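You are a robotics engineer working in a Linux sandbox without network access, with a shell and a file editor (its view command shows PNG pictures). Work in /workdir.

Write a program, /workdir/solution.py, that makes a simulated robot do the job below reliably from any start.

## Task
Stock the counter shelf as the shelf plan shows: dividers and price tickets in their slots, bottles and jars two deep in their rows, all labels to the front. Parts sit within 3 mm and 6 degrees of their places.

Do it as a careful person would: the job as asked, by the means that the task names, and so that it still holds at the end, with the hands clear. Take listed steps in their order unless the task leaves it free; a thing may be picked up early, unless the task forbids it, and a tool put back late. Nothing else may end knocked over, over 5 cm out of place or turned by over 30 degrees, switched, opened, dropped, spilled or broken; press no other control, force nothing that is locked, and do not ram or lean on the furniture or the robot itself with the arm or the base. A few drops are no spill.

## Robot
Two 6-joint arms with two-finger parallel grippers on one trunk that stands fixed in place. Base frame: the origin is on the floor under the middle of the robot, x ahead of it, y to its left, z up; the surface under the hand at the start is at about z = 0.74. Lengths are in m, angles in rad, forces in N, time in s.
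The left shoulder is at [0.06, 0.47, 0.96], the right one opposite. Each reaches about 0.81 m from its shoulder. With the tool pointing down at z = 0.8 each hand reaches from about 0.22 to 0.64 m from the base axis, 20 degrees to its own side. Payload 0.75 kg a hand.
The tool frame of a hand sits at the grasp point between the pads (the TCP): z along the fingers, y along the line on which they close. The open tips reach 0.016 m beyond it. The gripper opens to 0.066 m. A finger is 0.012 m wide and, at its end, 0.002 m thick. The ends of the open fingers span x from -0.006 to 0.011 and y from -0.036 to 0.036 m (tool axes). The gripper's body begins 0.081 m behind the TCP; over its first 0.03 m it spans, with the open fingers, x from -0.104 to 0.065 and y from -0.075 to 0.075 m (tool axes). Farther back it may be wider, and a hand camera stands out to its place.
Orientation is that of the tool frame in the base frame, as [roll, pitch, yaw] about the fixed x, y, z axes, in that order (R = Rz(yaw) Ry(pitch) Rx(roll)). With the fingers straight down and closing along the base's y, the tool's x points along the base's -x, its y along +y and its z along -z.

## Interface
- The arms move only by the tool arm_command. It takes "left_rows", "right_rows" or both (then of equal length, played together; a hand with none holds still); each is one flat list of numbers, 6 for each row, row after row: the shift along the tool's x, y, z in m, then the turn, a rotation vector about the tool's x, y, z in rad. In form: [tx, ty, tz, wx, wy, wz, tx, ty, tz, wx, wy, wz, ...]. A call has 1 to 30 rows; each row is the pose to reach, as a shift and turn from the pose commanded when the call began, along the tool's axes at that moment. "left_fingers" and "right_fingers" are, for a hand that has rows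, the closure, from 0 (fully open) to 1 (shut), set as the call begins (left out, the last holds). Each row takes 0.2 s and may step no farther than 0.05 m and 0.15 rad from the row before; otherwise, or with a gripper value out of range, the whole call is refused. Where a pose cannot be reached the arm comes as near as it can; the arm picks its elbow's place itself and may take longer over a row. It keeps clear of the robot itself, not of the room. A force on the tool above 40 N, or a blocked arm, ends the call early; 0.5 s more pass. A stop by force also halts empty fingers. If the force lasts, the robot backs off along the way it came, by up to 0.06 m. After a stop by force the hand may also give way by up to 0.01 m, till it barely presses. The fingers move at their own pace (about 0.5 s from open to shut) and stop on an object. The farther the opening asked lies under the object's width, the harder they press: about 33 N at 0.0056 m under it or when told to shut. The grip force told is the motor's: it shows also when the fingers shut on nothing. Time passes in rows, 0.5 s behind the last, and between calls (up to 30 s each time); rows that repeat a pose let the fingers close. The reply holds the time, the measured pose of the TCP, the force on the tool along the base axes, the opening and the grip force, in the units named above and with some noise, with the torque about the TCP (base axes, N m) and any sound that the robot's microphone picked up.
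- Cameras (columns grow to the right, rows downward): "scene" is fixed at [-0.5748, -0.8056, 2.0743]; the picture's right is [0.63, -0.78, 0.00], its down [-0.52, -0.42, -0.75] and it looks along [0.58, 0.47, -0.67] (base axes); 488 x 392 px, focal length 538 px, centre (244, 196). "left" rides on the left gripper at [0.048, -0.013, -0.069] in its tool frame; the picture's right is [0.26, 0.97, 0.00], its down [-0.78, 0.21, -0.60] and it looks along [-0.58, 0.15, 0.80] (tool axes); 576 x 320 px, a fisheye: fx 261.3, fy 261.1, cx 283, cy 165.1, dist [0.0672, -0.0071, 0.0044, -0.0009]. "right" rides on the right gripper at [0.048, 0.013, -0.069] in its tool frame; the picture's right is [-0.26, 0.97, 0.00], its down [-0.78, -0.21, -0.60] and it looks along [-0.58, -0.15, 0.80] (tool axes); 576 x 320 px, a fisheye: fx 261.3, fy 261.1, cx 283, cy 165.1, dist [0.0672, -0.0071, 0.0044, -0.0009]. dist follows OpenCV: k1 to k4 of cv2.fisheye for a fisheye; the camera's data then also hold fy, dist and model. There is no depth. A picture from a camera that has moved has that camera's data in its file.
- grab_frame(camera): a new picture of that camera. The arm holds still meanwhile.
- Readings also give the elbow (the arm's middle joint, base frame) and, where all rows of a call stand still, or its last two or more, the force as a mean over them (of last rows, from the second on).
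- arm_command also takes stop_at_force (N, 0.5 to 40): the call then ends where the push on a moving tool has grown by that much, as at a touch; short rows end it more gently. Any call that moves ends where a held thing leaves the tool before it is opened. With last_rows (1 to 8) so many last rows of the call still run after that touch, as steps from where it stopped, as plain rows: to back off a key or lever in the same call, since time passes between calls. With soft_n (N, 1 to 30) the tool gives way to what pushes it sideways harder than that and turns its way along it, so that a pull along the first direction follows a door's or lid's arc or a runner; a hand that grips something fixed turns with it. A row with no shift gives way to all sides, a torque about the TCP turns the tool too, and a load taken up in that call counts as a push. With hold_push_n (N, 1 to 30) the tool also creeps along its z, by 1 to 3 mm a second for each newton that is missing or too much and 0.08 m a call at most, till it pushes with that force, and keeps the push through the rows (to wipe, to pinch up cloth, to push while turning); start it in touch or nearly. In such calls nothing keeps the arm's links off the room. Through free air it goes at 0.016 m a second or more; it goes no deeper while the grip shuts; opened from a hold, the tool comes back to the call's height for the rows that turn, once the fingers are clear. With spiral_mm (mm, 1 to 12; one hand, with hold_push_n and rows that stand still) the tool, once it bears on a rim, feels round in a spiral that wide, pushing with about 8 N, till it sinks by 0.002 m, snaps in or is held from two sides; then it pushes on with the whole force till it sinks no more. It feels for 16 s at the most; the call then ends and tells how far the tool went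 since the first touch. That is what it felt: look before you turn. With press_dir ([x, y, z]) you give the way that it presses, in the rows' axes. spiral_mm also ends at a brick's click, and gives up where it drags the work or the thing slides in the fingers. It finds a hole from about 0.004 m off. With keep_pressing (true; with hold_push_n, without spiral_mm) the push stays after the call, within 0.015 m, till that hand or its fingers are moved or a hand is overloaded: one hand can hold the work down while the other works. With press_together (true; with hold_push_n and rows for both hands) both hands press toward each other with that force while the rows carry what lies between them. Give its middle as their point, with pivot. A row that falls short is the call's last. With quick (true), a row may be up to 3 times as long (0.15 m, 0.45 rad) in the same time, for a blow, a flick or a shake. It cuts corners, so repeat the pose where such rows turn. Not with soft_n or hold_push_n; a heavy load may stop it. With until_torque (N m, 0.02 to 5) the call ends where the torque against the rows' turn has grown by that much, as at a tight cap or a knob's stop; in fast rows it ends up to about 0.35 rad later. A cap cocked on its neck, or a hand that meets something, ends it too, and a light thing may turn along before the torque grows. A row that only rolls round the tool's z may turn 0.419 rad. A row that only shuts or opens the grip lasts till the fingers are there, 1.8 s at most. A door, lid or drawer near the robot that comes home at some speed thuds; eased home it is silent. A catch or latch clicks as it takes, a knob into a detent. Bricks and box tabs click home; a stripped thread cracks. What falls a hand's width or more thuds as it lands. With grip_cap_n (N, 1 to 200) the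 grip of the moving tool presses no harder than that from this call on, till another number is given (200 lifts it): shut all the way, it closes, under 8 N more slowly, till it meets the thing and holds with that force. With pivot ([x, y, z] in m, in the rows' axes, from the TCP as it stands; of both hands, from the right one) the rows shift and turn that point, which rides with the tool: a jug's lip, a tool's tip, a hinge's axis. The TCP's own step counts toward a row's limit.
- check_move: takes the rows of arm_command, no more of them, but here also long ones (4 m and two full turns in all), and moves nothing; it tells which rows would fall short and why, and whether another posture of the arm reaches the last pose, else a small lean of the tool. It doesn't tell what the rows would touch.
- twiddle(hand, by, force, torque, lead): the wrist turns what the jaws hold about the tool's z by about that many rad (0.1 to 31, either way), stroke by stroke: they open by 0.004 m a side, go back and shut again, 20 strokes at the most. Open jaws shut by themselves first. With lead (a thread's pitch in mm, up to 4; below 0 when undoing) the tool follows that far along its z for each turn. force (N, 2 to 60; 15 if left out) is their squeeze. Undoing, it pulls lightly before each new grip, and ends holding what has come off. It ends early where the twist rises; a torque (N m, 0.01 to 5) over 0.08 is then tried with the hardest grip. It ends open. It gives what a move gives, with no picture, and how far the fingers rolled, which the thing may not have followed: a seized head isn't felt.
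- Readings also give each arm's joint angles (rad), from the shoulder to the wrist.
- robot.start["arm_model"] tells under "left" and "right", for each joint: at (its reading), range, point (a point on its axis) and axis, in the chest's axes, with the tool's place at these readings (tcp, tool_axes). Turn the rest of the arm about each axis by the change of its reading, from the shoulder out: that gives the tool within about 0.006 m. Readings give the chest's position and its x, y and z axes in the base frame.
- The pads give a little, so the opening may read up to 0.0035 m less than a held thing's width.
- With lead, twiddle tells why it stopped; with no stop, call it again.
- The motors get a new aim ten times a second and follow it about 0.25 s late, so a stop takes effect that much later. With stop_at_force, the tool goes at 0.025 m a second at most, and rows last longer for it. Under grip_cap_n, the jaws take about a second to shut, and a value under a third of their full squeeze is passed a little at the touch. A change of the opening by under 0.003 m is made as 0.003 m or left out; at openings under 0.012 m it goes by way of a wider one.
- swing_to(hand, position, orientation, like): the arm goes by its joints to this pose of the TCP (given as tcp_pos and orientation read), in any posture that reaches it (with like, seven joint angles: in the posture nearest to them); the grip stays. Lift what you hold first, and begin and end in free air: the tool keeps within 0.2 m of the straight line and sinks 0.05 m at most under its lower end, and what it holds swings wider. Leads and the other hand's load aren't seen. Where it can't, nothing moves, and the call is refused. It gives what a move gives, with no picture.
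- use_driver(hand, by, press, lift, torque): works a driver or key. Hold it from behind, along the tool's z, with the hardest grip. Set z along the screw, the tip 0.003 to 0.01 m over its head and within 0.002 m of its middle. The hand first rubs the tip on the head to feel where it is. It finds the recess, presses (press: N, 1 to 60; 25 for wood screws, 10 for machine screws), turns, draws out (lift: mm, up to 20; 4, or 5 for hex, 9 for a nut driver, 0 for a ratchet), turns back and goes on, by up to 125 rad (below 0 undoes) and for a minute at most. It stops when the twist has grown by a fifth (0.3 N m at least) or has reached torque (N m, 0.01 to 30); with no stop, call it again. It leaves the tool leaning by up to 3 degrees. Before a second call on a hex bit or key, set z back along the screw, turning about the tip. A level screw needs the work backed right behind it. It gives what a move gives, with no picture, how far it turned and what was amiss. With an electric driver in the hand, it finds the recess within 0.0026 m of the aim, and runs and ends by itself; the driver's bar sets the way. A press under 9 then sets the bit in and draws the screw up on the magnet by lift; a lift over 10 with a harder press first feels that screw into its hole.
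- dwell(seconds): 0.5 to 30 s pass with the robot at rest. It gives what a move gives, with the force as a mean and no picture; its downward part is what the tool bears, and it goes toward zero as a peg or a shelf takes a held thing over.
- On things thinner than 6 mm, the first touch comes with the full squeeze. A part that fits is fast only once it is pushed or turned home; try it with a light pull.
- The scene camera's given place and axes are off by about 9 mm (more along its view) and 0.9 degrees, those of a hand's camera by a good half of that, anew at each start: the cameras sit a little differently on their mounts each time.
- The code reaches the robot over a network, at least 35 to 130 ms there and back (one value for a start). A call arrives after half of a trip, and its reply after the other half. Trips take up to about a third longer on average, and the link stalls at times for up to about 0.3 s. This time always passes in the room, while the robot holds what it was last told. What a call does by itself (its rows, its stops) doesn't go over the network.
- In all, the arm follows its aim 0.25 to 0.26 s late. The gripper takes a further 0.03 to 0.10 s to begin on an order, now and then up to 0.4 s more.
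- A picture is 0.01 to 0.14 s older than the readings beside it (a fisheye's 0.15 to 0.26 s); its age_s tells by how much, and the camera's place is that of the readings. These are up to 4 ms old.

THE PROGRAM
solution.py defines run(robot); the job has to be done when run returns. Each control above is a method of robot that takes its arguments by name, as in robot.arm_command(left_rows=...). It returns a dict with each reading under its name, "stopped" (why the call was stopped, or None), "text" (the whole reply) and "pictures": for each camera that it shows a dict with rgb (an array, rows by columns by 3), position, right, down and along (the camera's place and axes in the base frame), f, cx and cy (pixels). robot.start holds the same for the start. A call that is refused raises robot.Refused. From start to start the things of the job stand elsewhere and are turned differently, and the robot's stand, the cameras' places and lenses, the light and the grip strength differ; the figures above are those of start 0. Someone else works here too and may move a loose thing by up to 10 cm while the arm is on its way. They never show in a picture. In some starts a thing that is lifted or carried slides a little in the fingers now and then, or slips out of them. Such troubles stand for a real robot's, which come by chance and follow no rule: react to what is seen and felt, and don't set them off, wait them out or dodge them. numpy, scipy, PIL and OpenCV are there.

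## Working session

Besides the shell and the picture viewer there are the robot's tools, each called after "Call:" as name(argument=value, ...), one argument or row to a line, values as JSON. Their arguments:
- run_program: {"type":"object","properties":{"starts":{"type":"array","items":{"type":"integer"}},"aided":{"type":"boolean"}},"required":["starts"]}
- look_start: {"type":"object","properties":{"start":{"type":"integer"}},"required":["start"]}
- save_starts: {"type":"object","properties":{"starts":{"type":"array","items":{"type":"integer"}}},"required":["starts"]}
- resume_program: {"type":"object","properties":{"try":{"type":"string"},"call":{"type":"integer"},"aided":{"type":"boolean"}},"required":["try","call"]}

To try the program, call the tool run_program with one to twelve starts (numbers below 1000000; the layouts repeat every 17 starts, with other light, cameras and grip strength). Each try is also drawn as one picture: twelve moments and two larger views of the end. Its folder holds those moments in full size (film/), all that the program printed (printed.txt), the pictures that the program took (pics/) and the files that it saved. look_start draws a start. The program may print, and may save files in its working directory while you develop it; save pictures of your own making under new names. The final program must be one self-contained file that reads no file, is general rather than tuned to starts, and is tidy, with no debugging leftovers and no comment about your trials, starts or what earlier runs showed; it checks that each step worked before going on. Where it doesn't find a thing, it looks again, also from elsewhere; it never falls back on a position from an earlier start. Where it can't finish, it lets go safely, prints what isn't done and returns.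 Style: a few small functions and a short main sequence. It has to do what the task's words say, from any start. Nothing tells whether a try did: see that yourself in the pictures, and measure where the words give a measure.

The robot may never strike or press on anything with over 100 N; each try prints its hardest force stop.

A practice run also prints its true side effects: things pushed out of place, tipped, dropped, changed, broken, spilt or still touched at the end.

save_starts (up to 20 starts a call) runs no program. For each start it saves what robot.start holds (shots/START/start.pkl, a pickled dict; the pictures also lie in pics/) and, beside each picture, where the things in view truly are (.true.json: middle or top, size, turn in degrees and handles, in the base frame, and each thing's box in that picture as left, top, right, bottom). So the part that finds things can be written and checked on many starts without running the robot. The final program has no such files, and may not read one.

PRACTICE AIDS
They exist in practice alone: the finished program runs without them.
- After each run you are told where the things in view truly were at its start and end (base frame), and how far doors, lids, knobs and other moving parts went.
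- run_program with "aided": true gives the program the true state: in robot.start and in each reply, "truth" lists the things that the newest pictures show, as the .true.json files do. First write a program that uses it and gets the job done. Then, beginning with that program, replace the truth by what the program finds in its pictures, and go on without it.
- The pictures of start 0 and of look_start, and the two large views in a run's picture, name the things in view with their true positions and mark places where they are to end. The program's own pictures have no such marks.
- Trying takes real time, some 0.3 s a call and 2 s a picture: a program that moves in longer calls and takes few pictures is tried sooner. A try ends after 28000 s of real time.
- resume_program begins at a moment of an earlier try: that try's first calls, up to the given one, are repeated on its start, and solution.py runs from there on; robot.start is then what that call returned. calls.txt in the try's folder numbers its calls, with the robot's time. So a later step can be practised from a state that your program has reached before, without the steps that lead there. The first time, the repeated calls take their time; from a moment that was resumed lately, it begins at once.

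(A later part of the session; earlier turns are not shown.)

```bash
cd /workdir; cat src/g_scene.py src/h_plan.py src/f_containers.py
```

```text
# ---------------------------------------------------------------- the scene

FIXTURES = SHELF + [block((-.3, -.8, .7), (.6, .8, FLOOR)), block((.25, -.8, .7), (.6, .15, 1.02))]
UNDERFOOT = SHELF + [block((-.3, -.8, .7), (.6, .8, .759)), block((0, -OUTER, .7), (DEPTH, OUTER, FLOOR))]


def on_shelf(T):
    return -.012 < T[0, 3] < DEPTH + .02 and abs(T[1, 3]) < OUTER + .012


def may_stand(kind, T):
    """Whether a thing at this height can be there: raised on the shelf, or else not far from its supply."""
    if T[2, 3] > kind.STORED + .005:
        return on_shelf(T)
    return not on_shelf(T) and (abs(T[:3, 3] - kind.SOUGHT_AT) < np.array(kind.SPREAD) + .15).all()


class Scene:
    """The two arms and the goods that have been found."""

    def __init__(self, robot):
        self.arms, self.things, self.vacated = (Arm(robot, 'left'), Arm(robot, 'right')), [], []
        self.arms[0].other, self.arms[1].other = self.arms[::-1]

    def nearest(self, point):
        return min(self.arms, key=lambda arm: np.linalg.norm(arm.shoulder - point))

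    def goods(self, but=None):
        """The room that the goods fill; what is lost counts where it was last."""
        return [solid for thing in self.things if thing is not but for solid in thing.solids()]

    def known(self, kind=Thing):
        return [thing for thing in self.things if isinstance(thing, kind) and not thing.lost]

    def holder(self, thing):
        return next((arm for arm in self.arms if arm.load is thing), None)

    def vacant(self, place, thing):
        return gap(np.array([(*place[:2, 3], FLOOR + .03)]), np.zeros(1), self.goods(thing)) > .012

    def obstacles(self, arm, room=ELBOW_ROOM):
        """All that the arm has to keep clear of."""
        return FIXTURES + self.goods(arm.load) + arm.other.solids(room=room)

    def anchored(self, view):
        """The view with its camera's place corrected by the shelf's edges, if enough of them show."""
        T, _, share = track_shelf(view, view.T, (5, 3, 2, 2), self.goods() + view.screens, (.0015,) * 3 + (.005,) * 3)
        if share > .6:
            view.T = T
        return view

    def prepare(self):
        """Lift both hands clear, and calibrate one arm after the other."""
        for arm in self.arms:
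            arm.swing(arm.joints(shifted(arm.T, Z * max(1.06 - arm.T[2, 3], 0))))
        for arm in self.arms:
            arm.swing(arm.home())
        for arm in self.arms:
            calibrate(arm)
            self.park(arm, unsurveyed())

    def park(self, arm, solids=()):
        """Send an arm home, unless it is there; the other goes first if it stands in the way."""
        if abs(arm.home() - arm.target).max() > .2:
            if not arm.way_to(arm.home(), self.obstacles(arm) + [*solids]):
                home = arm.other.home(arm.other.T[:3, :3] if arm.other.load else None)
                arm.other.go(home, self.obstacles(arm.other) + [*solids])
            arm.go(arm.home(), self.obstacles(arm) + [*solids])

    def sort_out(self, kind, views, count, middle, z):
        """Of all that looks like this kind in any of the views, the ones that hold up best in all of them."""
        found, out, known = {}, [], [solid for thing in self.known() for solid in thing.solids()]
        for view in views:
            for T in [T for T in kind.candidates(view, middle, .28, z) if may_stand(kind, T)][:12]:
                thing = kind(T)
                if view.shows(T[None, :3, 3], UNDERFOOT + known)[0] and all(np.linalg.norm((T - other.T)[:3, 3]) > .006 for other in found):
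                    thing.T, found[thing] = thing.track(views, UNDERFOOT + known, T, kind.STANDING, reaches=(6, 4, 3, 2))
        for thing in sorted(found, key=found.get, reverse=True):
            marks = thing.marks()
            if (len(out) < count and found[thing] > .5 and gap(marks, np.zeros(len(marks)), known + WALLS) > .002
                    and thing.identify(views, UNDERFOOT + known) and sum(other.name == thing.name for other in self.known(kind) + out) < kind.ALIKE):
                out.append(thing)
                known += thing.solids()
        return out

    def lose(self, lost):
        """Give up on where a thing was taken to be; if that was in the supply, on its like there as well."""
        for thing in self.known(type(lost)):
            if thing is lost or not on_shelf(thing.T) and not on_shelf(lost.T):
                thing.lost, thing.stocked = True, False
        self.vacated = []

    def missing(self, kind):
        return kind.COUNT - len(self.known(kind))

    def admit(self, thing):
        """Take in a thing that has been found, in place of the nearest of its kind that is lost."""
        lost = [other for other in self.things if other.lost and type(other) is type(thing)]
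        if lost:
            self.things.remove(min(lost, key=lambda other: np.linalg.norm((other.T - thing.T)[:2, 3])))
        self.things.append(thing)

    def survey(self, kind, shelved=False):
        """Find the missing things of this kind, in their supply or else on the shelf, from as many sides as it takes."""
        middle, spread, z = ((DEPTH / 2, 0, kind.SHELVED), (.06, .16, 0), kind.SHELVED) if shelved else (kind.SOUGHT_AT, kind.SPREAD, kind.STORED)
        aimed_at, views, found = np.array(middle), [], []
        for toward in kind.SEEN_FROM:
            arm = self.nearest(aimed_at + .1 * np.array(toward))
            self.park(arm.other, unsurveyed())
            marks = aimed_at + lattice(np.linspace(-1, 1, 5), np.linspace(-1, 1, 7), [0]) * spread
            if arm.face(marks, toward, .28, self.obstacles(arm) + unsurveyed()):
                views.append(arm.look())
                found = self.sort_out(kind, views, self.missing(kind), np.array(middle), z)
            if len(found) == self.missing(kind) and len(views) > 2:
                break
            if found:
                aimed_at = (aimed_at + 2 * np.mean([thing.T[:3, 3] for thing in found], 0)) / 3
        for thing in found:
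            self.admit(thing)

    def search(self, kind):
        """Look for the missing things of this kind, first where they were lost."""
        shelved = any(thing.lost and on_shelf(thing.T) for thing in self.things if isinstance(thing, kind))
        for where in shelved, not shelved:
            if self.missing(kind):
                self.survey(kind, where)
# ---------------------------------------------------------------- choosing grasps

def backed_off(T):
    """The tool's pose before it takes a thing and after it has left it."""
    return shifted(T, .02 * Z - .042 * T[..., :3, 2])


def grasps_of(thing):
    """The grasps that keep the hand itself off a thing, and their costs, which are shaken up anew after each failure."""
    grasps, costs = thing.grasps()
    costs = costs + np.random.default_rng(thing.failures).uniform(0, .2 * min(thing.failures, 3), len(costs))
    for side in (1, -1):
        points, radii = hand_balls(thing.OPENING, side)
        fit = gap(apply(grasps.reshape(len(costs), -1, 4, 4)[:, 0], points), radii, thing.solids(np.eye(4))) > .003
        grasps, costs = grasps[fit], costs[fit]
    return grasps, costs


def strain(arm, T, thing, solids):
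    """How hard it is for the arm to take or leave a thing with each of these tool poses: 0 at ease, inf not at all."""
    q = arm.joints(np.array([T, backed_off(T), lifted(thing, T)]))
    ease = np.minimum((comfort(q).min(0) + .03) / .25, 1)
    for posture in q[:2]:
        fit = ease > 0
        ease[fit] = np.minimum(ease[fit], (arm.clearance(posture[fit], thing.OPENING, solids) - .002) / .01)
    return np.where(ease > 0, (1 - ease) ** 2, np.inf)


def lifted(thing, T):
    """A pose raised by as much as draws the thing clear of what it stands in."""
    return shifted(T, Z * thing.LIFT)


def can_carry(scene, arm, thing, grasp, goal):
    load, solids = type(thing)(inv(grasp)), FIXTURES + scene.goods(thing)
    lift = arm.upward(arm.joints(thing.T @ grasp), thing.LIFT, load)
    return (smooth(lift) and arm.clearance(lift, thing.OPENING, solids).min() > .002
            and arm.route(lift[-1], arm.joints(lifted(thing, goal) @ grasp), solids, thing.OPENING, load) is not None)


def container_ratings(scene, arm, thing, T, costs):
    """For a container taken or left with each of these tool poses: the cost, the angles of the two joints that roll, the lean
    that an overloaded shoulder has to keep after taking it, and the lean with which it can be left."""
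    q = arm.joints(np.array([T, lifted(thing, T)]))
    over, leans = arm.overload(q, thing), q[..., 1]
    cost = costs + strain(arm, T, thing, FIXTURES + scene.goods(thing)) + .4 * np.nan_to_num(over.max(0) + .5).clip(0)
    kept = np.where(over > 0, leans + .02, -np.inf).max(0)
    left = np.where((over[1] > 0) & (leans[0] < leans[1] - .003), np.nan, leans.min(0))
    return np.array([cost, q[0, ..., 3], q[0, ..., 5], kept, left], np.float32)


def plan_container(scene, thing, goal):
    """The arm, the grasp and the place for a container's next move. Where one move cannot turn the label far enough,
    it is set down on the way: where it or another stood, or on a free place of the shelf."""
    grasps, costs = grasps_of(thing)
    solids, step = FIXTURES + scene.goods(thing), 2 * np.pi / TURNS
    needed = wrap(yaw_of(goal) - yaw_of(thing.T))
    steps = round(needed / step)
    rolled = (np.arange(TURNS)[:, None] + np.arange(TURNS)) % TURNS
    free = [p for p in (*lattice(ROWS, sum(LANES.values(), ()), [thing.SHELVED]), *scene.vacated) if scene.vacant(pose(p), thing)
            and np.linalg.norm(p - (goal[:3, 3], thing.T[:3, 3]), axis=1).min() > .01]
    start = upright(*thing.T[:3, 3], steps * step - needed)

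    def ratings(T):
        return np.stack([container_ratings(scene, arm, thing, T @ grasps, costs[:, None]) for arm in scene.arms], 1)

    def moves(a, b):
        """Costs by turn, arm, tilt and roll, and heading. No joint can roll the long way round with the load upright."""
        b = np.moveaxis(b[..., rolled], 3, 1)
        fit = (abs(a[1] - b[1]) < np.pi) & (abs(a[2] - b[2]) < np.pi) & (b[4] > a[3]) & ((a[3] == -np.inf) | (a[1] * b[1] > 0))
        return np.where(fit, 1 + a[0] + b[0], np.inf)

    first, places, there = ratings(start), [], []
    for more in [goal[:3, 3]], [thing.T[:3, 3], *free]:
        places, there = places + more, there + [ratings(pose(p)) for p in more]
        hops = np.array([[moves(a, b).min((1, 2, 3)) for b in there] for a in there])
        to_go = np.full((len(places), TURNS), np.inf)
        to_go[0, 0] = 0
        for _ in range(5):
            to_go = np.minimum(to_go, (hops[..., None] + to_go[:, rolled[-np.arange(TURNS)]]).min((1, 2)))
        total = np.array([moves(first, b) + rest[(steps - np.arange(TURNS)) % TURNS, None, None, None] for b, rest in zip(there, to_go)])
        for _ in range(30):
            place, by, hand, k, heading = np.unravel_index(total.argmin(), total.shape)
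            if total.min() > (2.3 if len(places) == 1 else 99):
                break
            grasp = inv(thing.T) @ start @ grasps[k, heading]
            target = upright(*places[place], yaw_of(goal) + (by - steps) * step)
            if can_carry(scene, scene.arms[hand], thing, grasp, target):
                return scene.arms[hand], grasp, target
            total[place] += .1
            total[place, :, hand, k, np.arange(heading - 2, heading + 3) % TURNS] = np.inf
    raise Trouble(f'no hand can bring the {thing} to its place')


def entry(thing, slot, hold, dip):
    """The tool's pose that puts a plate's lower corner nearest to the fingers at the mouth of a slot, a little in from its end,
    with the plate dipped by this angle. Gives that corner in the tool frame, and the way toward that end."""
    near = np.copysign(1, apply(inv(hold), PAD)[0])
    corner = np.array([near * thing.LENGTH / 2, 0, -thing.HEIGHT])
    tilted = pose(corner + (-near * thing.INSET, 0, thing.SUNK), turn(1, near * dip)) @ pose(-corner)
    return slot @ tilted @ inv(hold), apply(hold, corner), near * slot[:3, 0]


def slot_strain(scene, arm, thing, slot, grasps):
    entering = np.array([entry(thing, slot, inv(grasp), thing.DIP)[0] for grasp in grasps])
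    return np.maximum(*(strain(arm, T, thing, FIXTURES + scene.goods(thing)) for T in (slot @ grasps, entering)))


def meeting_place(scene):
    """Where a plate goes from one hand to the other, in free air between the shoulders."""
    return upright(*(scene.arms[0].shoulder + scene.arms[1].shoulder)[:2] / 2 + (.27, 0), .95, -np.pi / 2)


def taking_costs(giver, q, thing, T, grasps, costs):
    """Add to the costs of the grasps what it takes the other hand to get hold of a plate at T, with the giver in the posture q."""
    fit, costs = costs < np.inf, costs.copy()
    costs[fit] += strain(giver.other, T @ grasps[fit], thing, giver.solids(q, thing.OPENING))
    return costs


def onward_costs(scene, arm, thing, place, passes, grasps, costs):
    """Add to the costs of the grasps what it takes to get a plate from this hand into its slot, with so many hand-overs."""
    if not passes:
        return costs + np.min([slot_strain(scene, arm, thing, slot, grasps) for slot in thing.ways(place)], 0)
    meeting, (takes, later) = meeting_place(scene), grasps_of(thing)
    later = onward_costs(scene, arm.other, thing, place, passes - 1, takes, later)
    costs = costs + .3 + strain(arm, meeting @ grasps, thing, FIXTURES + scene.goods(thing))
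    for k in np.flatnonzero(costs < np.inf):
        costs[k] += taking_costs(arm, arm.joints(meeting @ grasps[k]), thing, meeting, takes, later).min()
    return costs


def plan_plate(scene, thing, place):
    """The arm and the grasp with which to pick a plate up, unless it is held already, and how often to hand it over."""
    holder, best = scene.holder(thing), (np.inf,)
    for passes in range(3):
        for arm in [holder] if holder else scene.arms:
            if holder:
                grasps, costs = inv(arm.hold)[None], np.array([0. if passes else thing.failures - 1])
            else:
                grasps, costs = grasps_of(thing)
                costs = costs + strain(arm, thing.T @ grasps, thing, FIXTURES + scene.goods(thing))
            costs = onward_costs(scene, arm, thing, place, passes, grasps, costs)
            best = min(best, (costs.min(), arm, grasps[costs.argmin()], passes), key=lambda plan: plan[0])
        if best[0] < .6 * (passes + 1):
            break
    if best[0] == np.inf:
        raise Trouble(f'no hand can bring the {thing} to its slot')
    return best[1:]
TURNS = 72
LANES = {'coriander': (.08, .16), 'tandoori': (0,), 'herb': (-.08,), 'cheese': (-.16,)}
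ROWS = .125, .055


def rim(radius, z, angles, inward, colour):
    """Edge rows along a level circle. Inward is given as (outward from the axis, up)."""
    out = np.c_[np.cos(angles), np.sin(angles), 0 * angles]
    return np.c_[out * radius + Z * z, np.cross(Z, out), out * inward[0] + Z * inward[1], np.tile(colour, (len(angles), 1))]


def flanks(eye, radius, top, bottom, count, colour):
    """Edge rows along the two sides of an upright cylinder's outline."""
    angles = np.arctan2(eye[1], eye[0]) + np.arccos(min(radius / np.hypot(*eye[:2]), 1)) * np.array([1, -1])
    return [edge(radius * out + Z * top, radius * out + Z * bottom, count, -out, colour) for out in turn(2, angles) @ X]


class Container(Thing):
    """A bottle or a jar, with a coloured cap."""
    STANDING, LIFT, HEAVY, PLAY = (.005, .005, .0007, .001, .001, 1e-4), .065, True, .003

    def places(self):
        return [upright(x, y, self.SHELVED, -np.pi / 2) for x in ROWS for y in LANES[self.name]]

    def solids(self, T=None):
        return [column(radius, low, high, self.T if T is None else T) for radius, low, high in self.PROFILE]

    @classmethod
    def grasps(cls):
        """Tool poses with the pads on the cap, by tilt and roll and then by heading, and a cost for each tilt and roll."""
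        tilt, roll = lattice(np.radians(np.arange(0, 91, 10)), (0, np.pi)).T
        R = aim(np.arange(TURNS) * 2 * np.pi / TURNS, tilt[:, None], roll[:, None])
        return pose(-.011 * Z - R @ PAD, R), .1 * abs(tilt - .7)

    def cap_edges(self, eye):
        toward, half = np.arctan2(eye[1], eye[0]), np.arccos(min(self.CAP / np.hypot(*eye[:2]), 1))
        angles = np.linspace(-np.pi, np.pi, int(self.CAP * 1600), endpoint=False)
        near = abs(angles) < half
        out = [rim(self.CAP - .0003, -.0003, toward + angles[~near if eye[2] > 0 else near], (-1, -.1), self.TINT)]
        if half:
            out += [rim(self.CAP, -self.SKIRT, toward + angles[abs(angles) < half - .3], (0, 1), self.TINT),
                    *flanks(eye, self.CAP, -.003, .003 - self.SKIRT, 5, self.TINT)]
        return out

    def edges(self, eye):
        out = self.cap_edges(eye)
        top, bottom = self.LABEL
        if np.hypot(*eye[:2]) > self.RADIUS + .4 * (eye[2] - top):
            out += [*flanks(eye, self.RADIUS + .0002, top - .002, bottom - .006, 12, (0, 0, 0)),
                    rim(self.RADIUS, top, np.arctan2(eye[1], eye[0]) + np.linspace(-1, 1, 15), (0, -1), (0, .3, .7))]
        return np.vstack(out)

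    def unwrap(self, view, heights, solids):
        """The colours all round the body, degree by degree from behind, and how well each of them shows."""
        out = turn(2, np.radians(np.arange(360) + .5)) @ Y
        points = apply(self.T, out * self.RADIUS + Z * heights[:, None, None])
        to_eye = view.T[:3, 3] - points
        facing = (unit(to_eye) * (out @ self.T[:3, :3].T)).sum(-1).clip(.15) - .15
        return sample(view.rgb, view.project(points)) + 8, facing / np.linalg.norm(to_eye, axis=-1) * view.shows(points, solids)

    def ink(self, view, solids):
        """How much darker than the paper the label is, in eight rows, and how well each place shows."""
        rgb, weight = self.unwrap(view, np.linspace(*self.LABEL, 36)[2:-2], solids)
        light = np.float32(np.log(rgb @ (.25, .25, .5)))
        paper = cv2.blur(cv2.dilate(light * (weight > 0), np.ones((17, 9))), (9, 5))
        dark = np.sqrt((paper - light).clip(.04, .9)).reshape(8, 4, 360).mean(1)
        return gaussian_filter1d(dark, 1, mode='wrap'), weight.reshape(8, 4, 360).min(1)

    def read_label(self, views, solids=()):
        """The turn about its axis by which the label's print stands off this pose, and how well the print matches."""
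        pattern = np.array([[SHADES.index(c) for c in row] for row in LABELS[self.name]], float)
        pattern = gaussian_filter1d(pattern.repeat(3, 1), 1.2, mode='wrap')
        patterns = np.array([np.roll(pattern, shift, 1) for shift in range(-180, 180)])
        score, total = np.zeros(360), 1e-9
        for view in views:
            ink, weight = self.ink(view, solids)
            a, b = (x - (x * weight).sum(-1, keepdims=True) / (weight.sum(-1, keepdims=True) + 1e-9) for x in (patterns, ink))
            match = (a * b * weight).sum((1, 2)) / np.sqrt((a * a * weight).sum((1, 2)) * (b * b * weight).sum() + 1e-9)
            score, total = score + match * weight.sum() * min((weight > 0).sum() / 500, 1), total + weight.sum()
        return np.radians(score.argmax() - 180), score.max() / total

    @classmethod
    def candidates(cls, view, middle, span, z):
        """Poses, best first, at which the view shows a disc like this kind's cap."""
        image, radius = view.from_above(middle, span, z), cls.CAP * 1000
        free = image[..., 3].copy()
        tint = cls.tinted(image[..., :3] + 8) * free
        reach = np.hypot(*np.indices((81, 81)) - 40)
        disc, ring = np.float32(reach < radius - 1), np.float32(abs(reach - radius - 3) < 2)
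        inside = cv2.filter2D(tint, -1, disc / disc.sum())
        covered = inside / (cv2.filter2D(free, -1, disc / disc.sum()) + 1e-3)
        score = covered - .5 * cv2.filter2D(tint, -1, ring / ring.sum())
        out = []
        peaks = np.argwhere((score == cv2.dilate(score, np.ones((21, 21)))) & (score > .62) & (covered > .9) & (inside > .5))
        for v, u in sorted(peaks, key=lambda peak: -score[tuple(peak)]):
            T = upright(*middle[:2] - span + (u / 1000, v / 1000), z)
            if all(np.linalg.norm(T - other) > 2 * cls.RADIUS - .01 for other in out):
                out.append(T)
        return out


class Jar(Container):
    RADIUS, HEIGHT, CAP, SKIRT, STORED, SHELVED, TINT = .027, .088, .026, .021, .832, .858, (-.4, -.3, .7)
    PROFILE, LABEL = [(RADIUS, -HEIGHT, 0)], (-.039, -.070)
    COUNT, ALIKE, SOUGHT_AT, SPREAD = 6, 6, (.03, -.36, .82), (.12, .08, 0)
    GRIPPED, OPENING, WEIGHT = .051, OPEN, 2.3
    SEEN_FROM = (-.5, .3, 1), (-.4, -.6, 1), (-1, 0, 1), (0, 0, 1), (0, .7, 1)
    # The logarithms of red to green and of green to blue in each dip.
    HUES = {'tandoori': (1, .35), 'herb': (-.45, 1), 'cheese': (.35, 1)}

    def identify(self, views, solids):
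        heights = np.r_[np.arange(-.038, -.026, .002), np.arange(-.079, -.072, .002)]
        rgb, weight = (np.concatenate(part) for part in zip(*(self.unwrap(view, heights, solids) for view in views)))
        hue = -np.diff(np.log(rgb))
        hue = (hue * (weight * (hue ** 2).sum(-1) * (rgb.argmin(-1) == 2))[..., None]).sum((0, 1))
        self.name = max(self.HUES, key=lambda name: hue @ unit(np.array(self.HUES[name])))
        return True

    @staticmethod
    def tinted(rgb):
        return rgb[..., 2] > 1.8 * rgb[..., :2].max(-1)


class Bottle(Container):
    RADIUS, HEIGHT, CAP, SKIRT, STORED, SHELVED, TINT = .0235, .196, .0148, .022, .940, .966, (.7, -.4, -.3)
    PROFILE, LABEL = [(RADIUS, -HEIGHT, -.055), (.019, -.055, -.035), (CAP, -.035, 0)], (-.113, -.166)
    COUNT, ALIKE, SOUGHT_AT, SPREAD = 4, 4, (.2, .31, .92), (.09, .08, 0)
    GRIPPED, OPENING, WEIGHT = .028, .048, 3.2
    SEEN_FROM = (-.6, -.3, 1), (-1, .4, .8), (-.7, -.7, .7), (-.2, 0, 1), (-1, 0, .5)

    def identify(self, views, solids):
        self.name = 'coriander'
        return True

    @staticmethod
    def tinted(rgb):
        return (rgb[..., 0] > 2 * rgb[..., 1:].max(-1)) & (rgb[..., 0] > 90)
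```

```bash
cd /workdir; cat src/e_things.py; cat dev/full.py dev/common.py dev/rec.py; cat tmp/b6.py tmp/b7.py
```

```text
# ---------------------------------------------------------------- the goods

class Thing:
    """One of the goods. T is the pose of the middle of its top; its print faces its own -y."""
    STANDING, HELD = (.005, .005, .0007, .01, .004, .1), (.004, .0005, .004, .005, .08, .005)

    def __init__(self, T, name=None):
        self.T, self.name, self.target = T, name, None
        self.stocked = self.lost = self.label_read = False
        self.failures = self.tries = 0

    def __str__(self):
        return ' '.join(filter(None, (self.name, type(self).__name__.lower())))

    def marks(self, T=None):
        """Points on it that a look should take in."""
        return np.vstack([skin(solid) for solid in self.solids(T)])[::2]

    def identify(self, views, solids):
        """Name the thing by its colours, and tell whether they fit its kind."""
        return True

    def visible_edges(self, view, T, solids):
        edges = self.edges(apply(inv(T), view.T[:3, 3]))
        return edges[view.shows(apply(T, edges[:, :3]), solids)]

    def ways(self, place):
        """The poses in which it sits rightly in a place."""
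        return [place]

    def off(self, place):
        """How far it is from sitting in a place, as a share of what is allowed."""
        twists = between(np.array(self.ways(place)), self.T)
        return np.maximum(np.linalg.norm(twists[:, :3], axis=1) / .003, np.linalg.norm(twists[:, 3:], axis=1) / np.radians(6)).min()

    def moved(self, frame, twist):
        return nudge(frame, twist) @ inv(frame) @ self.T

    def search(self, views, solids, frame, twists):
        """The twist, among these that move it along the frame's axes, with which its edges show most strongly."""
        score = 0
        for view in views:
            edges = self.visible_edges(view, self.T, solids)
            uv, normal = edge_normals(view, edges, inv(self.T) @ view.T)
            J = jacobian(lambda x: (view.project(edges[:, :3], inv(self.moved(frame, x)) @ view.T) * normal).sum(1), np.zeros(6))[1]
            steps, slope = edge_slopes(view, edges, uv, normal, 40)
            slope = np.sqrt(slope.clip(0, 25)) * view.sees(uv[:, None] + steps[:, None] * normal[:, None])
            at = np.rint((twists @ J.T - steps[0]) * 2).astype(int).clip(0, len(steps) - 1)
            score = score + slope[np.arange(len(edges)), at].sum(1)
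        return twists[np.argmax(score)]

    def track(self, views, solids, frame, spread, x=np.zeros(6), reaches=(4, 3, 2, 2)):
        """Fit the pose to the edges in the views, by a twist x along the frame's axes. Gives it and the share of edges that agree."""
        for reach in reaches:
            T, found, count = self.moved(frame, x), [], 0
            for view in views:
                edges = self.visible_edges(view, T, solids)
                uv, normal, strength = find_edges(view, edges, inv(T) @ view.T, reach)
                good = (strength > 2.5) & view.sees(uv)
                found.append((view, edges[good, :3], uv[good], normal[good]))
                count += len(edges)
            x, _, r = solve(lambda x: np.concatenate([((view.project(P, inv(self.moved(frame, x)) @ view.T) - uv) * normal).sum(1)
                                                      for view, P, uv, normal in found]) * 3 / reach, spread, x)
        return self.moved(frame, x), (abs(r) < 1.8).sum() / max(count, 20)


class Plate(Thing):
    """A flat part: LENGTH along its x, THICK along its y."""
    LIFT, WEIGHT, HEAVY, PLAY = .04, .5, False, 0

    def solids(self, T=None):
        x, y, T = self.LENGTH / 2, self.THICK / 2, self.T if T is None else T
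        return [block((cut - x, -y, -self.HEIGHT), (x - cut, y, cut - self.ROUND / 2), T) for cut in {0, self.ROUND / 2}]

    @classmethod
    def grasps(cls):
        """Tool poses with the pads on the two faces, just under the top, and a cost for each."""
        heading, tilt, roll, shift = lattice((0, np.pi), np.radians(np.arange(0, 76, 5)), (0, np.pi), cls.SHIFTS).T
        R = aim(heading, tilt, roll)
        return pose(np.outer(shift * np.cos(heading), X) - .013 * Z - R @ PAD, R), .2 * abs(tilt - .4) + .5 * abs(shift) / cls.LENGTH

    def off(self, place):
        """How far it is from sitting in a slot, as a share of what is allowed; the slot itself guides it sideways and lengthwise."""
        twist = min(between(np.array(self.ways(place)), self.T), key=np.linalg.norm)
        return abs(twist / (.008, .008, .004, .2, .1, .1)).max()

    def outline(self):
        """Corners (x, 0, z), clockwise as seen from the front."""
        arc = np.linspace(0, np.pi / 2, 4 if self.ROUND else 1)
        right = np.c_[self.LENGTH / 2 - self.ROUND * (1 - np.sin(arc)), 0 * arc, -self.ROUND * (1 - np.cos(arc))]
        right = np.vstack([right, (self.LENGTH / 2, 0, -self.HEIGHT)])
        return np.vstack([right[::-1] * (-1, 1, 1), right])

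    def edges(self, eye):
        """Seen from the side, the outline of the face; seen from above, both edges of the top and the ends."""
        corners, out, frontal = self.outline(), [], abs(eye[1]) > .55 * np.linalg.norm(eye)
        ahead = np.roll(corners, -1, 0)
        normals = np.cross(unit(ahead - corners), Y)
        facing = ((eye - corners) * normals).sum(1) > 0
        for k, (a, b, normal) in enumerate(zip(corners, ahead, normals)):
            count = int(np.linalg.norm(b - a) / .004) + 1
            for side in (1, -1):
                shift, face_shows = Y * side * self.THICK / 2, side * eye[1] > self.THICK / 2
                if face_shows and frontal:
                    out.append(edge(a + shift, b + shift, count, -normal, self.face_step(normal, side)))
                elif face_shows and facing[k]:
                    out.append(edge(a + shift, b + shift, count, -side * Y, LIGHTER if normal[2] > .7 else ANY))
                elif (face_shows or facing[k]) and not frontal:
                    out.append(edge(a + shift, b + shift, count, -normal if face_shows else -side * Y))
            if facing[k] != facing[k - 1] and not frontal:
                out.append(edge(a - Y * self.THICK / 4, a + Y * self.THICK / 4, 3, -normal - normals[k - 1]))
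        return np.vstack(out)

    @classmethod
    def candidates(cls, view, middle, span, z):
        """Poses, best first, at which the view shows a pale strip like this part's top edge."""
        size, gap, length = int(span * 2000), int(cls.THICK * 1000) + 1, int((cls.LENGTH - cls.ROUND) * 1000)
        red, _, blue, free = cv2.split(view.from_above(middle, span, z))
        layers = cv2.merge([np.log(blue + 10) - .6 * np.log(red + 10), np.float32(blue > .8 * red), free])
        found = []
        for yaw in np.arange(-90, 90, 1.5):
            M = cv2.getRotationMatrix2D((size / 2, size / 2), yaw, 1)
            shade, pale, free = cv2.split(cv2.blur(cv2.warpAffine(layers, M, (size, size)), (5, 3)))
            ridge = np.minimum(shade - np.roll(shade, gap, 0), shade - np.roll(shade, -gap, 0)).clip(-.05, .15) / .15
            ridge *= pale * cv2.erode(free, np.ones((2 * gap + 1, 1)))
            beyond = cv2.blur(ridge, (14, 1)).clip(0)
            score = cv2.blur(ridge, (length, 1)) - .3 * (np.roll(beyond, length // 2 + 14, 1) + np.roll(beyond, -length // 2 - 14, 1))
            for v, u in np.argwhere((score > .4) & (score == cv2.dilate(score, np.ones((15, 31))))):
                xy = cv2.invertAffineTransform(M) @ (u, v, 1) / 1000 + middle[:2] - span
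                found.append((score[v, u], upright(*xy, z, np.radians(yaw))))
        out = []
        for _, T in sorted(found, key=lambda f: -f[0]):
            if all((abs(between(other, T)[:2]) > (.8 * cls.LENGTH, .012)).any() for other in out):
                out.append(T)
        return out

    def colours(self, views, solids, depths):
        """Logarithms of the colours that show on the top edge (depth 0) or on the faces, against each view's brightness."""
        out = [np.zeros((1, 3))]
        for view in views:
            eye = apply(inv(self.T), view.T[:3, 3])
            points = apply(self.T, lattice(np.linspace(-.44, .44, 25) * self.LENGTH, [any(depths) * np.sign(eye[1]) * self.THICK / 2], -np.array(depths)))
            if abs(eye[1]) > .1 * eye[2] or not any(depths):
                out.append(np.log(sample(view.rgb, view.project(points[view.shows(points, solids)])) + 10) - np.log(view.brightness))
        return np.vstack(out)


class Divider(Plate):
    LENGTH, THICK, HEIGHT, ROUND, STORED, SHELVED = .124, .004, .064, .014, .810, .820
    COUNT, ALIKE, SOUGHT_AT, SPREAD = 4, 4, (-.05, .32, .8), (.08, .08, 0)
    GRIPPED, OPENING, SUNK, DIP, INSET, SHIFTS = .003, .024, .014, .09, .0038, (0, -.015, -.03, -.042)
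    SEEN_FROM = (-.3, -.4, 1), (-.6, .5, 1), (-.8, -.6, 1), (0, 0, 1), (-1, 0, 1)

    def places(self):
        return [upright(.0898, y, self.SHELVED) for y in DIVIDER_SLOTS]

    @staticmethod
    def face_step(normal, side):
        return DARKER

    def ways(self, place):
        return [place, place @ upright(0, 0, 0, np.pi)]

    def identify(self, views, solids):
        top, face = (np.median(self.colours(views, solids, depths), 0) for depths in ([0], (.007, .012, .02)))
        return top[2] > top[0] - .05 and face.mean() + .1 < top.mean() < .35 and face.mean() < -.12 and face[2] > face[0] - .4


class Ticket(Plate):
    LENGTH, THICK, HEIGHT, ROUND, STORED, SHELVED = .060, .005, .048, 0, .796, .818
    COUNT, ALIKE, SOUGHT_AT, SPREAD = 4, 1, (-.09, 0, .79), (.04, .18, 0)
    GRIPPED, OPENING, SUNK, DIP, INSET, SHIFTS = .004, .018, .012, .13, .006, (.01, 0, -.01, -.02)
    SEEN_FROM = (-.8, -.1, 1), (-1, .1, .6), (-.4, 0, 1), (-.8, -.6, 1), (-.8, .6, 1)
    # The logarithms of red to green and of green to blue in each header, against the white top edge.
    HEADERS = {'coriander': (-.04, -.05), 'tandoori': (.55, .1), 'herb': (-.17, .21), 'cheese': (.18, .46)}

    def places(self):
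        return [upright(.0098, TICKET_SLOTS[self.name], self.SHELVED, -np.pi / 2)]

    @staticmethod
    def face_step(normal, side):
        return (0, -.3, -.7) if normal[2] > .7 and side < 0 else ANY

    def edges(self, eye):
        header = edge((-.027, -.0025, -.017), (.027, -.0025, -.017), 10, -Z, (0, .3, .7))
        return np.vstack([super().edges(eye)] + [header] * int(eye[1] < -.4 * eye[2]))

    def identify(self, views, solids):
        self.T = self.T @ upright(0, 0, 0, np.pi * (self.T[0, 1] < 0))
        top, header = np.median(self.colours(views, solids, [0]), 0), self.colours(views, solids, (.005, .009, .013))
        header = np.median(header[header.min(1) <= np.median(header.min(1))], 0) - top
        self.name = min(self.HEADERS, key=lambda name: np.linalg.norm(np.diff(header) + self.HEADERS[name]))
        self.dev = header, top  # DEV
        return top.mean() > .1 and top[2] > top[0] - .22 and header.min() < -.6
_run = run


@recorded
def run(robot):
    try:
        _run(robot)
    finally:
        print(' '.join(n['kind'][0] + '-+'[int(n['stocked'])] for n in NOTES if n['tag'] == 'moved'))
        robot.grab_frame(camera='scene')


rad = np.radians
SCENE = []


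def mm(x):
    return ' '.join('%.1f' % (v * 1e3) for v in np.ravel(x))


def tw(x):
    return mm(x[:3]) + '/' + ' '.join('%.1f' % v for v in np.degrees(x[3:]))


def things_state():
    return [(type(t).__name__, t.name, t.T.copy()) for s in SCENE for t in s.things]


def hook(owner, name):
    def wrap_it(new):
        old = getattr(owner, name) if not isinstance(owner, dict) else owner[name]
        f = lambda *a, **k: new(old, *a, **k)
        owner.__setitem__(name, f) if isinstance(owner, dict) else setattr(owner, name, f)
    return wrap_it


@hook(Scene, '__init__')
def _(old, self, robot):
    old(self, robot); SCENE[:] = [self]


@hook(Arm, 'look')
def _(old, self):
    import sys
    v = old(self); v.call = len(LOG) - 1
    names, f = [], sys._getframe()
    while f:
        if f.f_code.co_name not in ('_', '<lambda>', 'look_again', '<listcomp>'): names.append(f.f_code.co_name)
        f = f.f_back
    note('look', why=names[0], arm=arm_state(self), things=things_state())
    return v


@hook(Scene, 'prepare')
def _(old, self):
    old(self)
    for a in self.arms: note('cal', arm=arm_state(a))


@hook(Scene, 'sort_out')
def _(old, self, kind, views, count, middle, z):
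    t = time.process_time(); out = old(self, kind, views, count, middle, z)
    note('sort', kind=kind.__name__, views=[v.call for v in views], count=count, things=things_state(), found=[(t.name, t.T.copy()) for t in out], cpu=time.process_time() - t)
    return out


def say(*a):
    note('say', text=' '.join(map(str, a)))


@hook(globals(), 'refine')
def _(old, scene, thing, views, frame=None):
    import sys
    h = scene.holder(thing); T0 = thing.T.copy(); why = sys._getframe(2).f_code.co_name
    rec = dict(why=why, kind=type(thing).__name__, name=thing.name, index=scene.things.index(thing), before=T0, views=[v.call for v in views], frame=frame,
               holder=h and arm_state(h), things=things_state())
    try:
        old(scene, thing, views, frame)
    finally:
        note('refine', after=thing.T.copy(), share=SHARE[0], **rec)


SHARE = [0]


@hook(Thing, 'track')
def _(old, *a, **k):
    out = old(*a, **k); SHARE[0] = out[1]; return out


@hook(Container, 'read_label')
def _(old, self, views, solids=()):
    out = old(self, views, solids); note('label', kind=type(self).__name__, name=self.name, angle=out[0], score=out[1], T=self.T.copy(), views=[v.call for v in views]); return out


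@hook(Arm, 'settle')
def _(old, self, target, point, within, tries=5):
    n = len(LOG); old(self, target, point, within, tries)
    note('settle', ok=np.linalg.norm(self.miss(target, point) / within) < 1, calls=len(LOG) - n, miss=self.miss(target, point), arm=arm_state(self), load=self.load and type(self.load).__name__)


@hook(Arm, 'follow')
def _(old, self, path, *a, **k):
    old(self, path, *a, **k); note('follow', name=self.name, q=self.q, target=self.target, command=self.command, heading=self.heading, bias=self.bias, load=self.load and type(self.load).__name__)


for _name in 'move_plate', 'move_container':
    @hook(globals(), _name)
    def _(old, scene, thing):
        note('move', kind=type(thing).__name__, name=thing.name, T=thing.T.copy())
        ok = False
        try:
            ok = old(scene, thing); return ok
        finally:
            place = min(thing.places(), key=thing.off)
            note('moved', kind=type(thing).__name__, name=thing.name, T=thing.T.copy(), stocked=bool(ok), off=min(between(np.array(thing.ways(place)), thing.T), key=np.linalg.norm))


def report(trouble):
    note('say', text='TROUBLE %s @%s' % (trouble, '>'.join(f.name for f in traceback.extract_tb(trouble.__traceback__) if f.name not in ('_', '<lambda>', 'stock'))))
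    if len([n for n in NOTES if n['tag'] == 'say' and n['text'].startswith('TROUBLE')]) < 4: print(len(LOG) - 1, str(trouble)[4:60])


@hook(globals(), 'slide_in')
def _(old, arm, slot):
    n = len(LOG); ok = old(arm, slot); say('slide', arm.name[0], ok, len(LOG) - n); return ok


@hook(globals(), 'pick')
def _(old, scene, arm, thing, grasp):
    T = thing.T @ grasp
    say('pick', arm.name[0], 'tilt %.0f heading %.0f' % (np.degrees(np.arccos(-T[2, 2])), np.degrees(np.arctan2(T[1, 2], T[0, 2]))), 'cam', 'under' if T[2, 0] < 0 else 'over')
    old(scene, arm, thing, grasp)
import pickle, traceback, time
np.set_printoptions(precision=4, suppress=True, linewidth=200)
LOG = []
NOTES = []


class Recorder:
    def __init__(self, robot):
        self.robot, self.start, self.Refused = robot, robot.start, robot.Refused
        self.keep('start', {}, robot.start)

    def keep(self, name, args, reply):
        r = dict(reply)
        r['pictures'] = {k: {a: b for a, b in p.items() if a != 'rgb'} for k, p in (reply.get('pictures') or {}).items()}
        LOG.append((name, args, r))

    def __getattr__(self, name):
        def call(**args):
            try:
                reply = getattr(self.robot, name)(**args)
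            except self.robot.Refused as e:
                LOG.append((name, args, {'refused': str(e)}))
                raise
            self.keep(name, dict(args), reply)
            return reply
        return call


def note(tag, **what):
    NOTES.append(dict(what, tag=tag, call=len(LOG) - 1))


def arm_state(a, first=True):
    if first:
        return dict(arm_state(a, False), partner=arm_state(a.other, False))
    return {k: np.copy(v) if isinstance(v, np.ndarray) else v for k, v in vars(a).items() if k in ('name', 'base', 'offset', 'mount', 'q', 'opening', 'command', 'heading', 'bias', 'target', 'hold')}


def recorded(main):
    def run(robot):
        try:
            main(Recorder(robot))
        except Exception:
            t = traceback.format_exc(); note("crash", text=t); print(t.strip().split("\n")[-1][:150])
        finally:
            pickle.dump((LOG, NOTES), open('log.pkl', 'wb'))
    return run

"container moves in short: from, grasp, touches, overload, estimate vs truth"
import sys;sys.path.insert(0,'/workdir')
from off import *
for g in sys.argv[1].split(','):
  for d in sorted(glob.glob('/workdir/runs/'+g)):
    r=Run(d);print(d[-11:]);row=None
    for n in r.notes:
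        t=n['tag']
        if t=='move': row=dict(c=n['call'],k=n['kind'][0]+n['name'][0] if n['kind'] in('Jar','Bottle') else None,fr='%.0f,%.0f'%tuple(n['T'][:2,3]*100),g='',ns=0,ov=np.nan,tr='',dead='',ins='')
        if not row or not row['k'] or (len(sys.argv)>2 and row['k'][0] not in sys.argv[2]): continue
        if t=='say' and n['text'].startswith('pick'): w=n['text'].split();row['g']='%s%s%s%s'%(w[1],w[3],w[-1][0],w[5])
        if t=='settle' and n['load']:
            a=r.arm(n['arm']);row['ns']+=1;row['ov']=a.overload(a.q,KINDS[n['load']]);row['air']=('' if n['ok'] else '!')+mm(n['miss'])
        if t=='refine' and n['why']=='inspect':
            tr=truth_at(r,n['call'],n['kind'],n['after']);x=between(n['before'],n['after'])
            if abs(x).max()>1e-5: row['ins']='ins '+'%.0f/%.1f'%(np.linalg.norm(x[:3])*1e3,np.degrees(np.linalg.norm(x[3:5])))
        if t=='refine' and n['why']=='set_down':
            tr=truth_at(r,n['call'],n['kind'],n['after']);P=np.round((n['after'][:2,3]-(.055,0))/(.07,.08))*(.07,.08)+(.055,0)
            row['to']='%.0f,%.0f'%tuple(P*100);row['dead']='dead '+mm(n['before'][:2,3]-P)+' est '+mm(n['after'][:2,3]-P)
            if tr and np.linalg.norm(tr[0])<.012: row['tr']='true %.0f %.0f %.0f°'%(*(n['after'][:2,3]-P-tr[0][:2])*1e3,tr[2]['yaw']+90)
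        if t=='moved':
            if row['g']: print(' ',row['c'],row['k'],row['fr'],row['g'],'>',row.get('to'),'n%d ov%.1f'%(row['ns'],row['ov']),row['ins'],row['dead'],'%.0f°'%np.degrees(n['off'][5]),row['tr'],'+' if n['stocked'] else '-')
            row=None
"set-downs: all stages of the foot/top in the model, and the estimate/truth after"
import sys;sys.path.insert(0,'/workdir')
from off import *
def rows(g):
  R=[]
  for d in sorted(glob.glob('/workdir/runs/'+g)):
    r=Run(d);st=None
    for n in r.notes:
        if n['tag']=='move': st=None;ns=0;ins=None
        if n['tag']=='refine' and n['why']=='inspect': ins=n
        if n['tag']=='settle' and n['load'] in('Jar','Bottle'): st=n;ns+=1;fol=[]
        if n['tag']=='follow' and st and n['load']: fol.append(n)
        if n['tag']=='refine' and n['why']=='set_down' and st:
            tr=truth_at(r,n['call'],n['kind'],n['after'])
            k=KINDS[n['kind']];a=r.arm(st['arm']);foot=apply(a.hold,(0,0,-k.HEIGHT));top=a.hold[:3,3]
            est=n['after'][:3,3];true=est-tr[0] if tr and np.linalg.norm(tr[0])<.012 else est*np.nan
            u=unit((est-a.shoulder)*(1,1,0));A=np.array([u,np.cross(Z,u)*a.side,Z])
            c=fol[-1]['call'];h=a.name;seq=[]
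            j=c
            while r.log[j][1].get(h+'_fingers') is None: j+=1
            def at(c): r.fresh(a,c);return a.T.copy()
            Ts=[at(st['call']),at(c),at(j-1),at(j)];floor=est[2]-k.HEIGHT
            goal=apply(a.tool(a.target),foot);low=apply(a.tool(a.target+np.eye(6)[1]*.001),foot);arc=(low-goal)/(low-goal)[2];goal=goal-arc*(goal[2]-floor)
            F=[apply(T,foot) for T in Ts];F[0]=F[0]-arc*(F[0][2]-floor)
            ti=truth_at(r,ins['call'],n['kind'],ins['after'])
            R.append(dict(run=d[-3:],call=n['call'],jar=k is Jar,ov=a.overload(a.target,k),ns=ns,presses=len(fol),A=A,F=np.array([A@(f-goal) for f in F])*1e3,top=np.array([A@(apply(T,top)-goal-Z*k.HEIGHT) for T in Ts])*1e3,
                          est=(A@(est-goal))[:2]*1e3,true=(A@(true-goal))[:2]*1e3,tilt=np.degrees(np.arccos(-Ts[0][2,2])),tool=A@Ts[0][:3,:3],ins_err=A@ti[0]*1e3 if ti and np.linalg.norm(ti[0])<.012 else np.full(3,np.nan),shelf=on_shelf(n['after']),q=a.target,side=a.side,
                          ins_call=ins['call'],dir=d,changed=abs(between(ins['before'],ins['after'])).max()>1e-5))
  return R
if __name__=='__main__':
  for g in sys.argv[1:]:
    R=rows(g);pickle.dump(R,open('/workdir/tmp/b7_%s.pkl'%g[:3],'wb'))
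    for jar in 0,1:
        S=[x for x in R if x['jar']==jar and x['shelf']]
        def st(name,f): v=np.array([f(x) for x in S]);print('  %-16s'%name,np.nanmean(v,0).round(1),np.nanstd(v,0).round(2))
        print(g,'BJ'[jar],len(S))
        st('air',lambda x:x['F'][0][:2]);st('press-air',lambda x:x['F'][1]-x['F'][0]);st('relax-press',lambda x:x['F'][2]-x['F'][1]);st('top open-relax',lambda x:x['top'][3]-x['top'][2])
        st('true-press',lambda x:x['true']-x['F'][1][:2]);st('true-relax',lambda x:x['true']-x['F'][2][:2]);st('true',lambda x:x['true']);st('est-true',lambda x:x['est']-x['true'])
```

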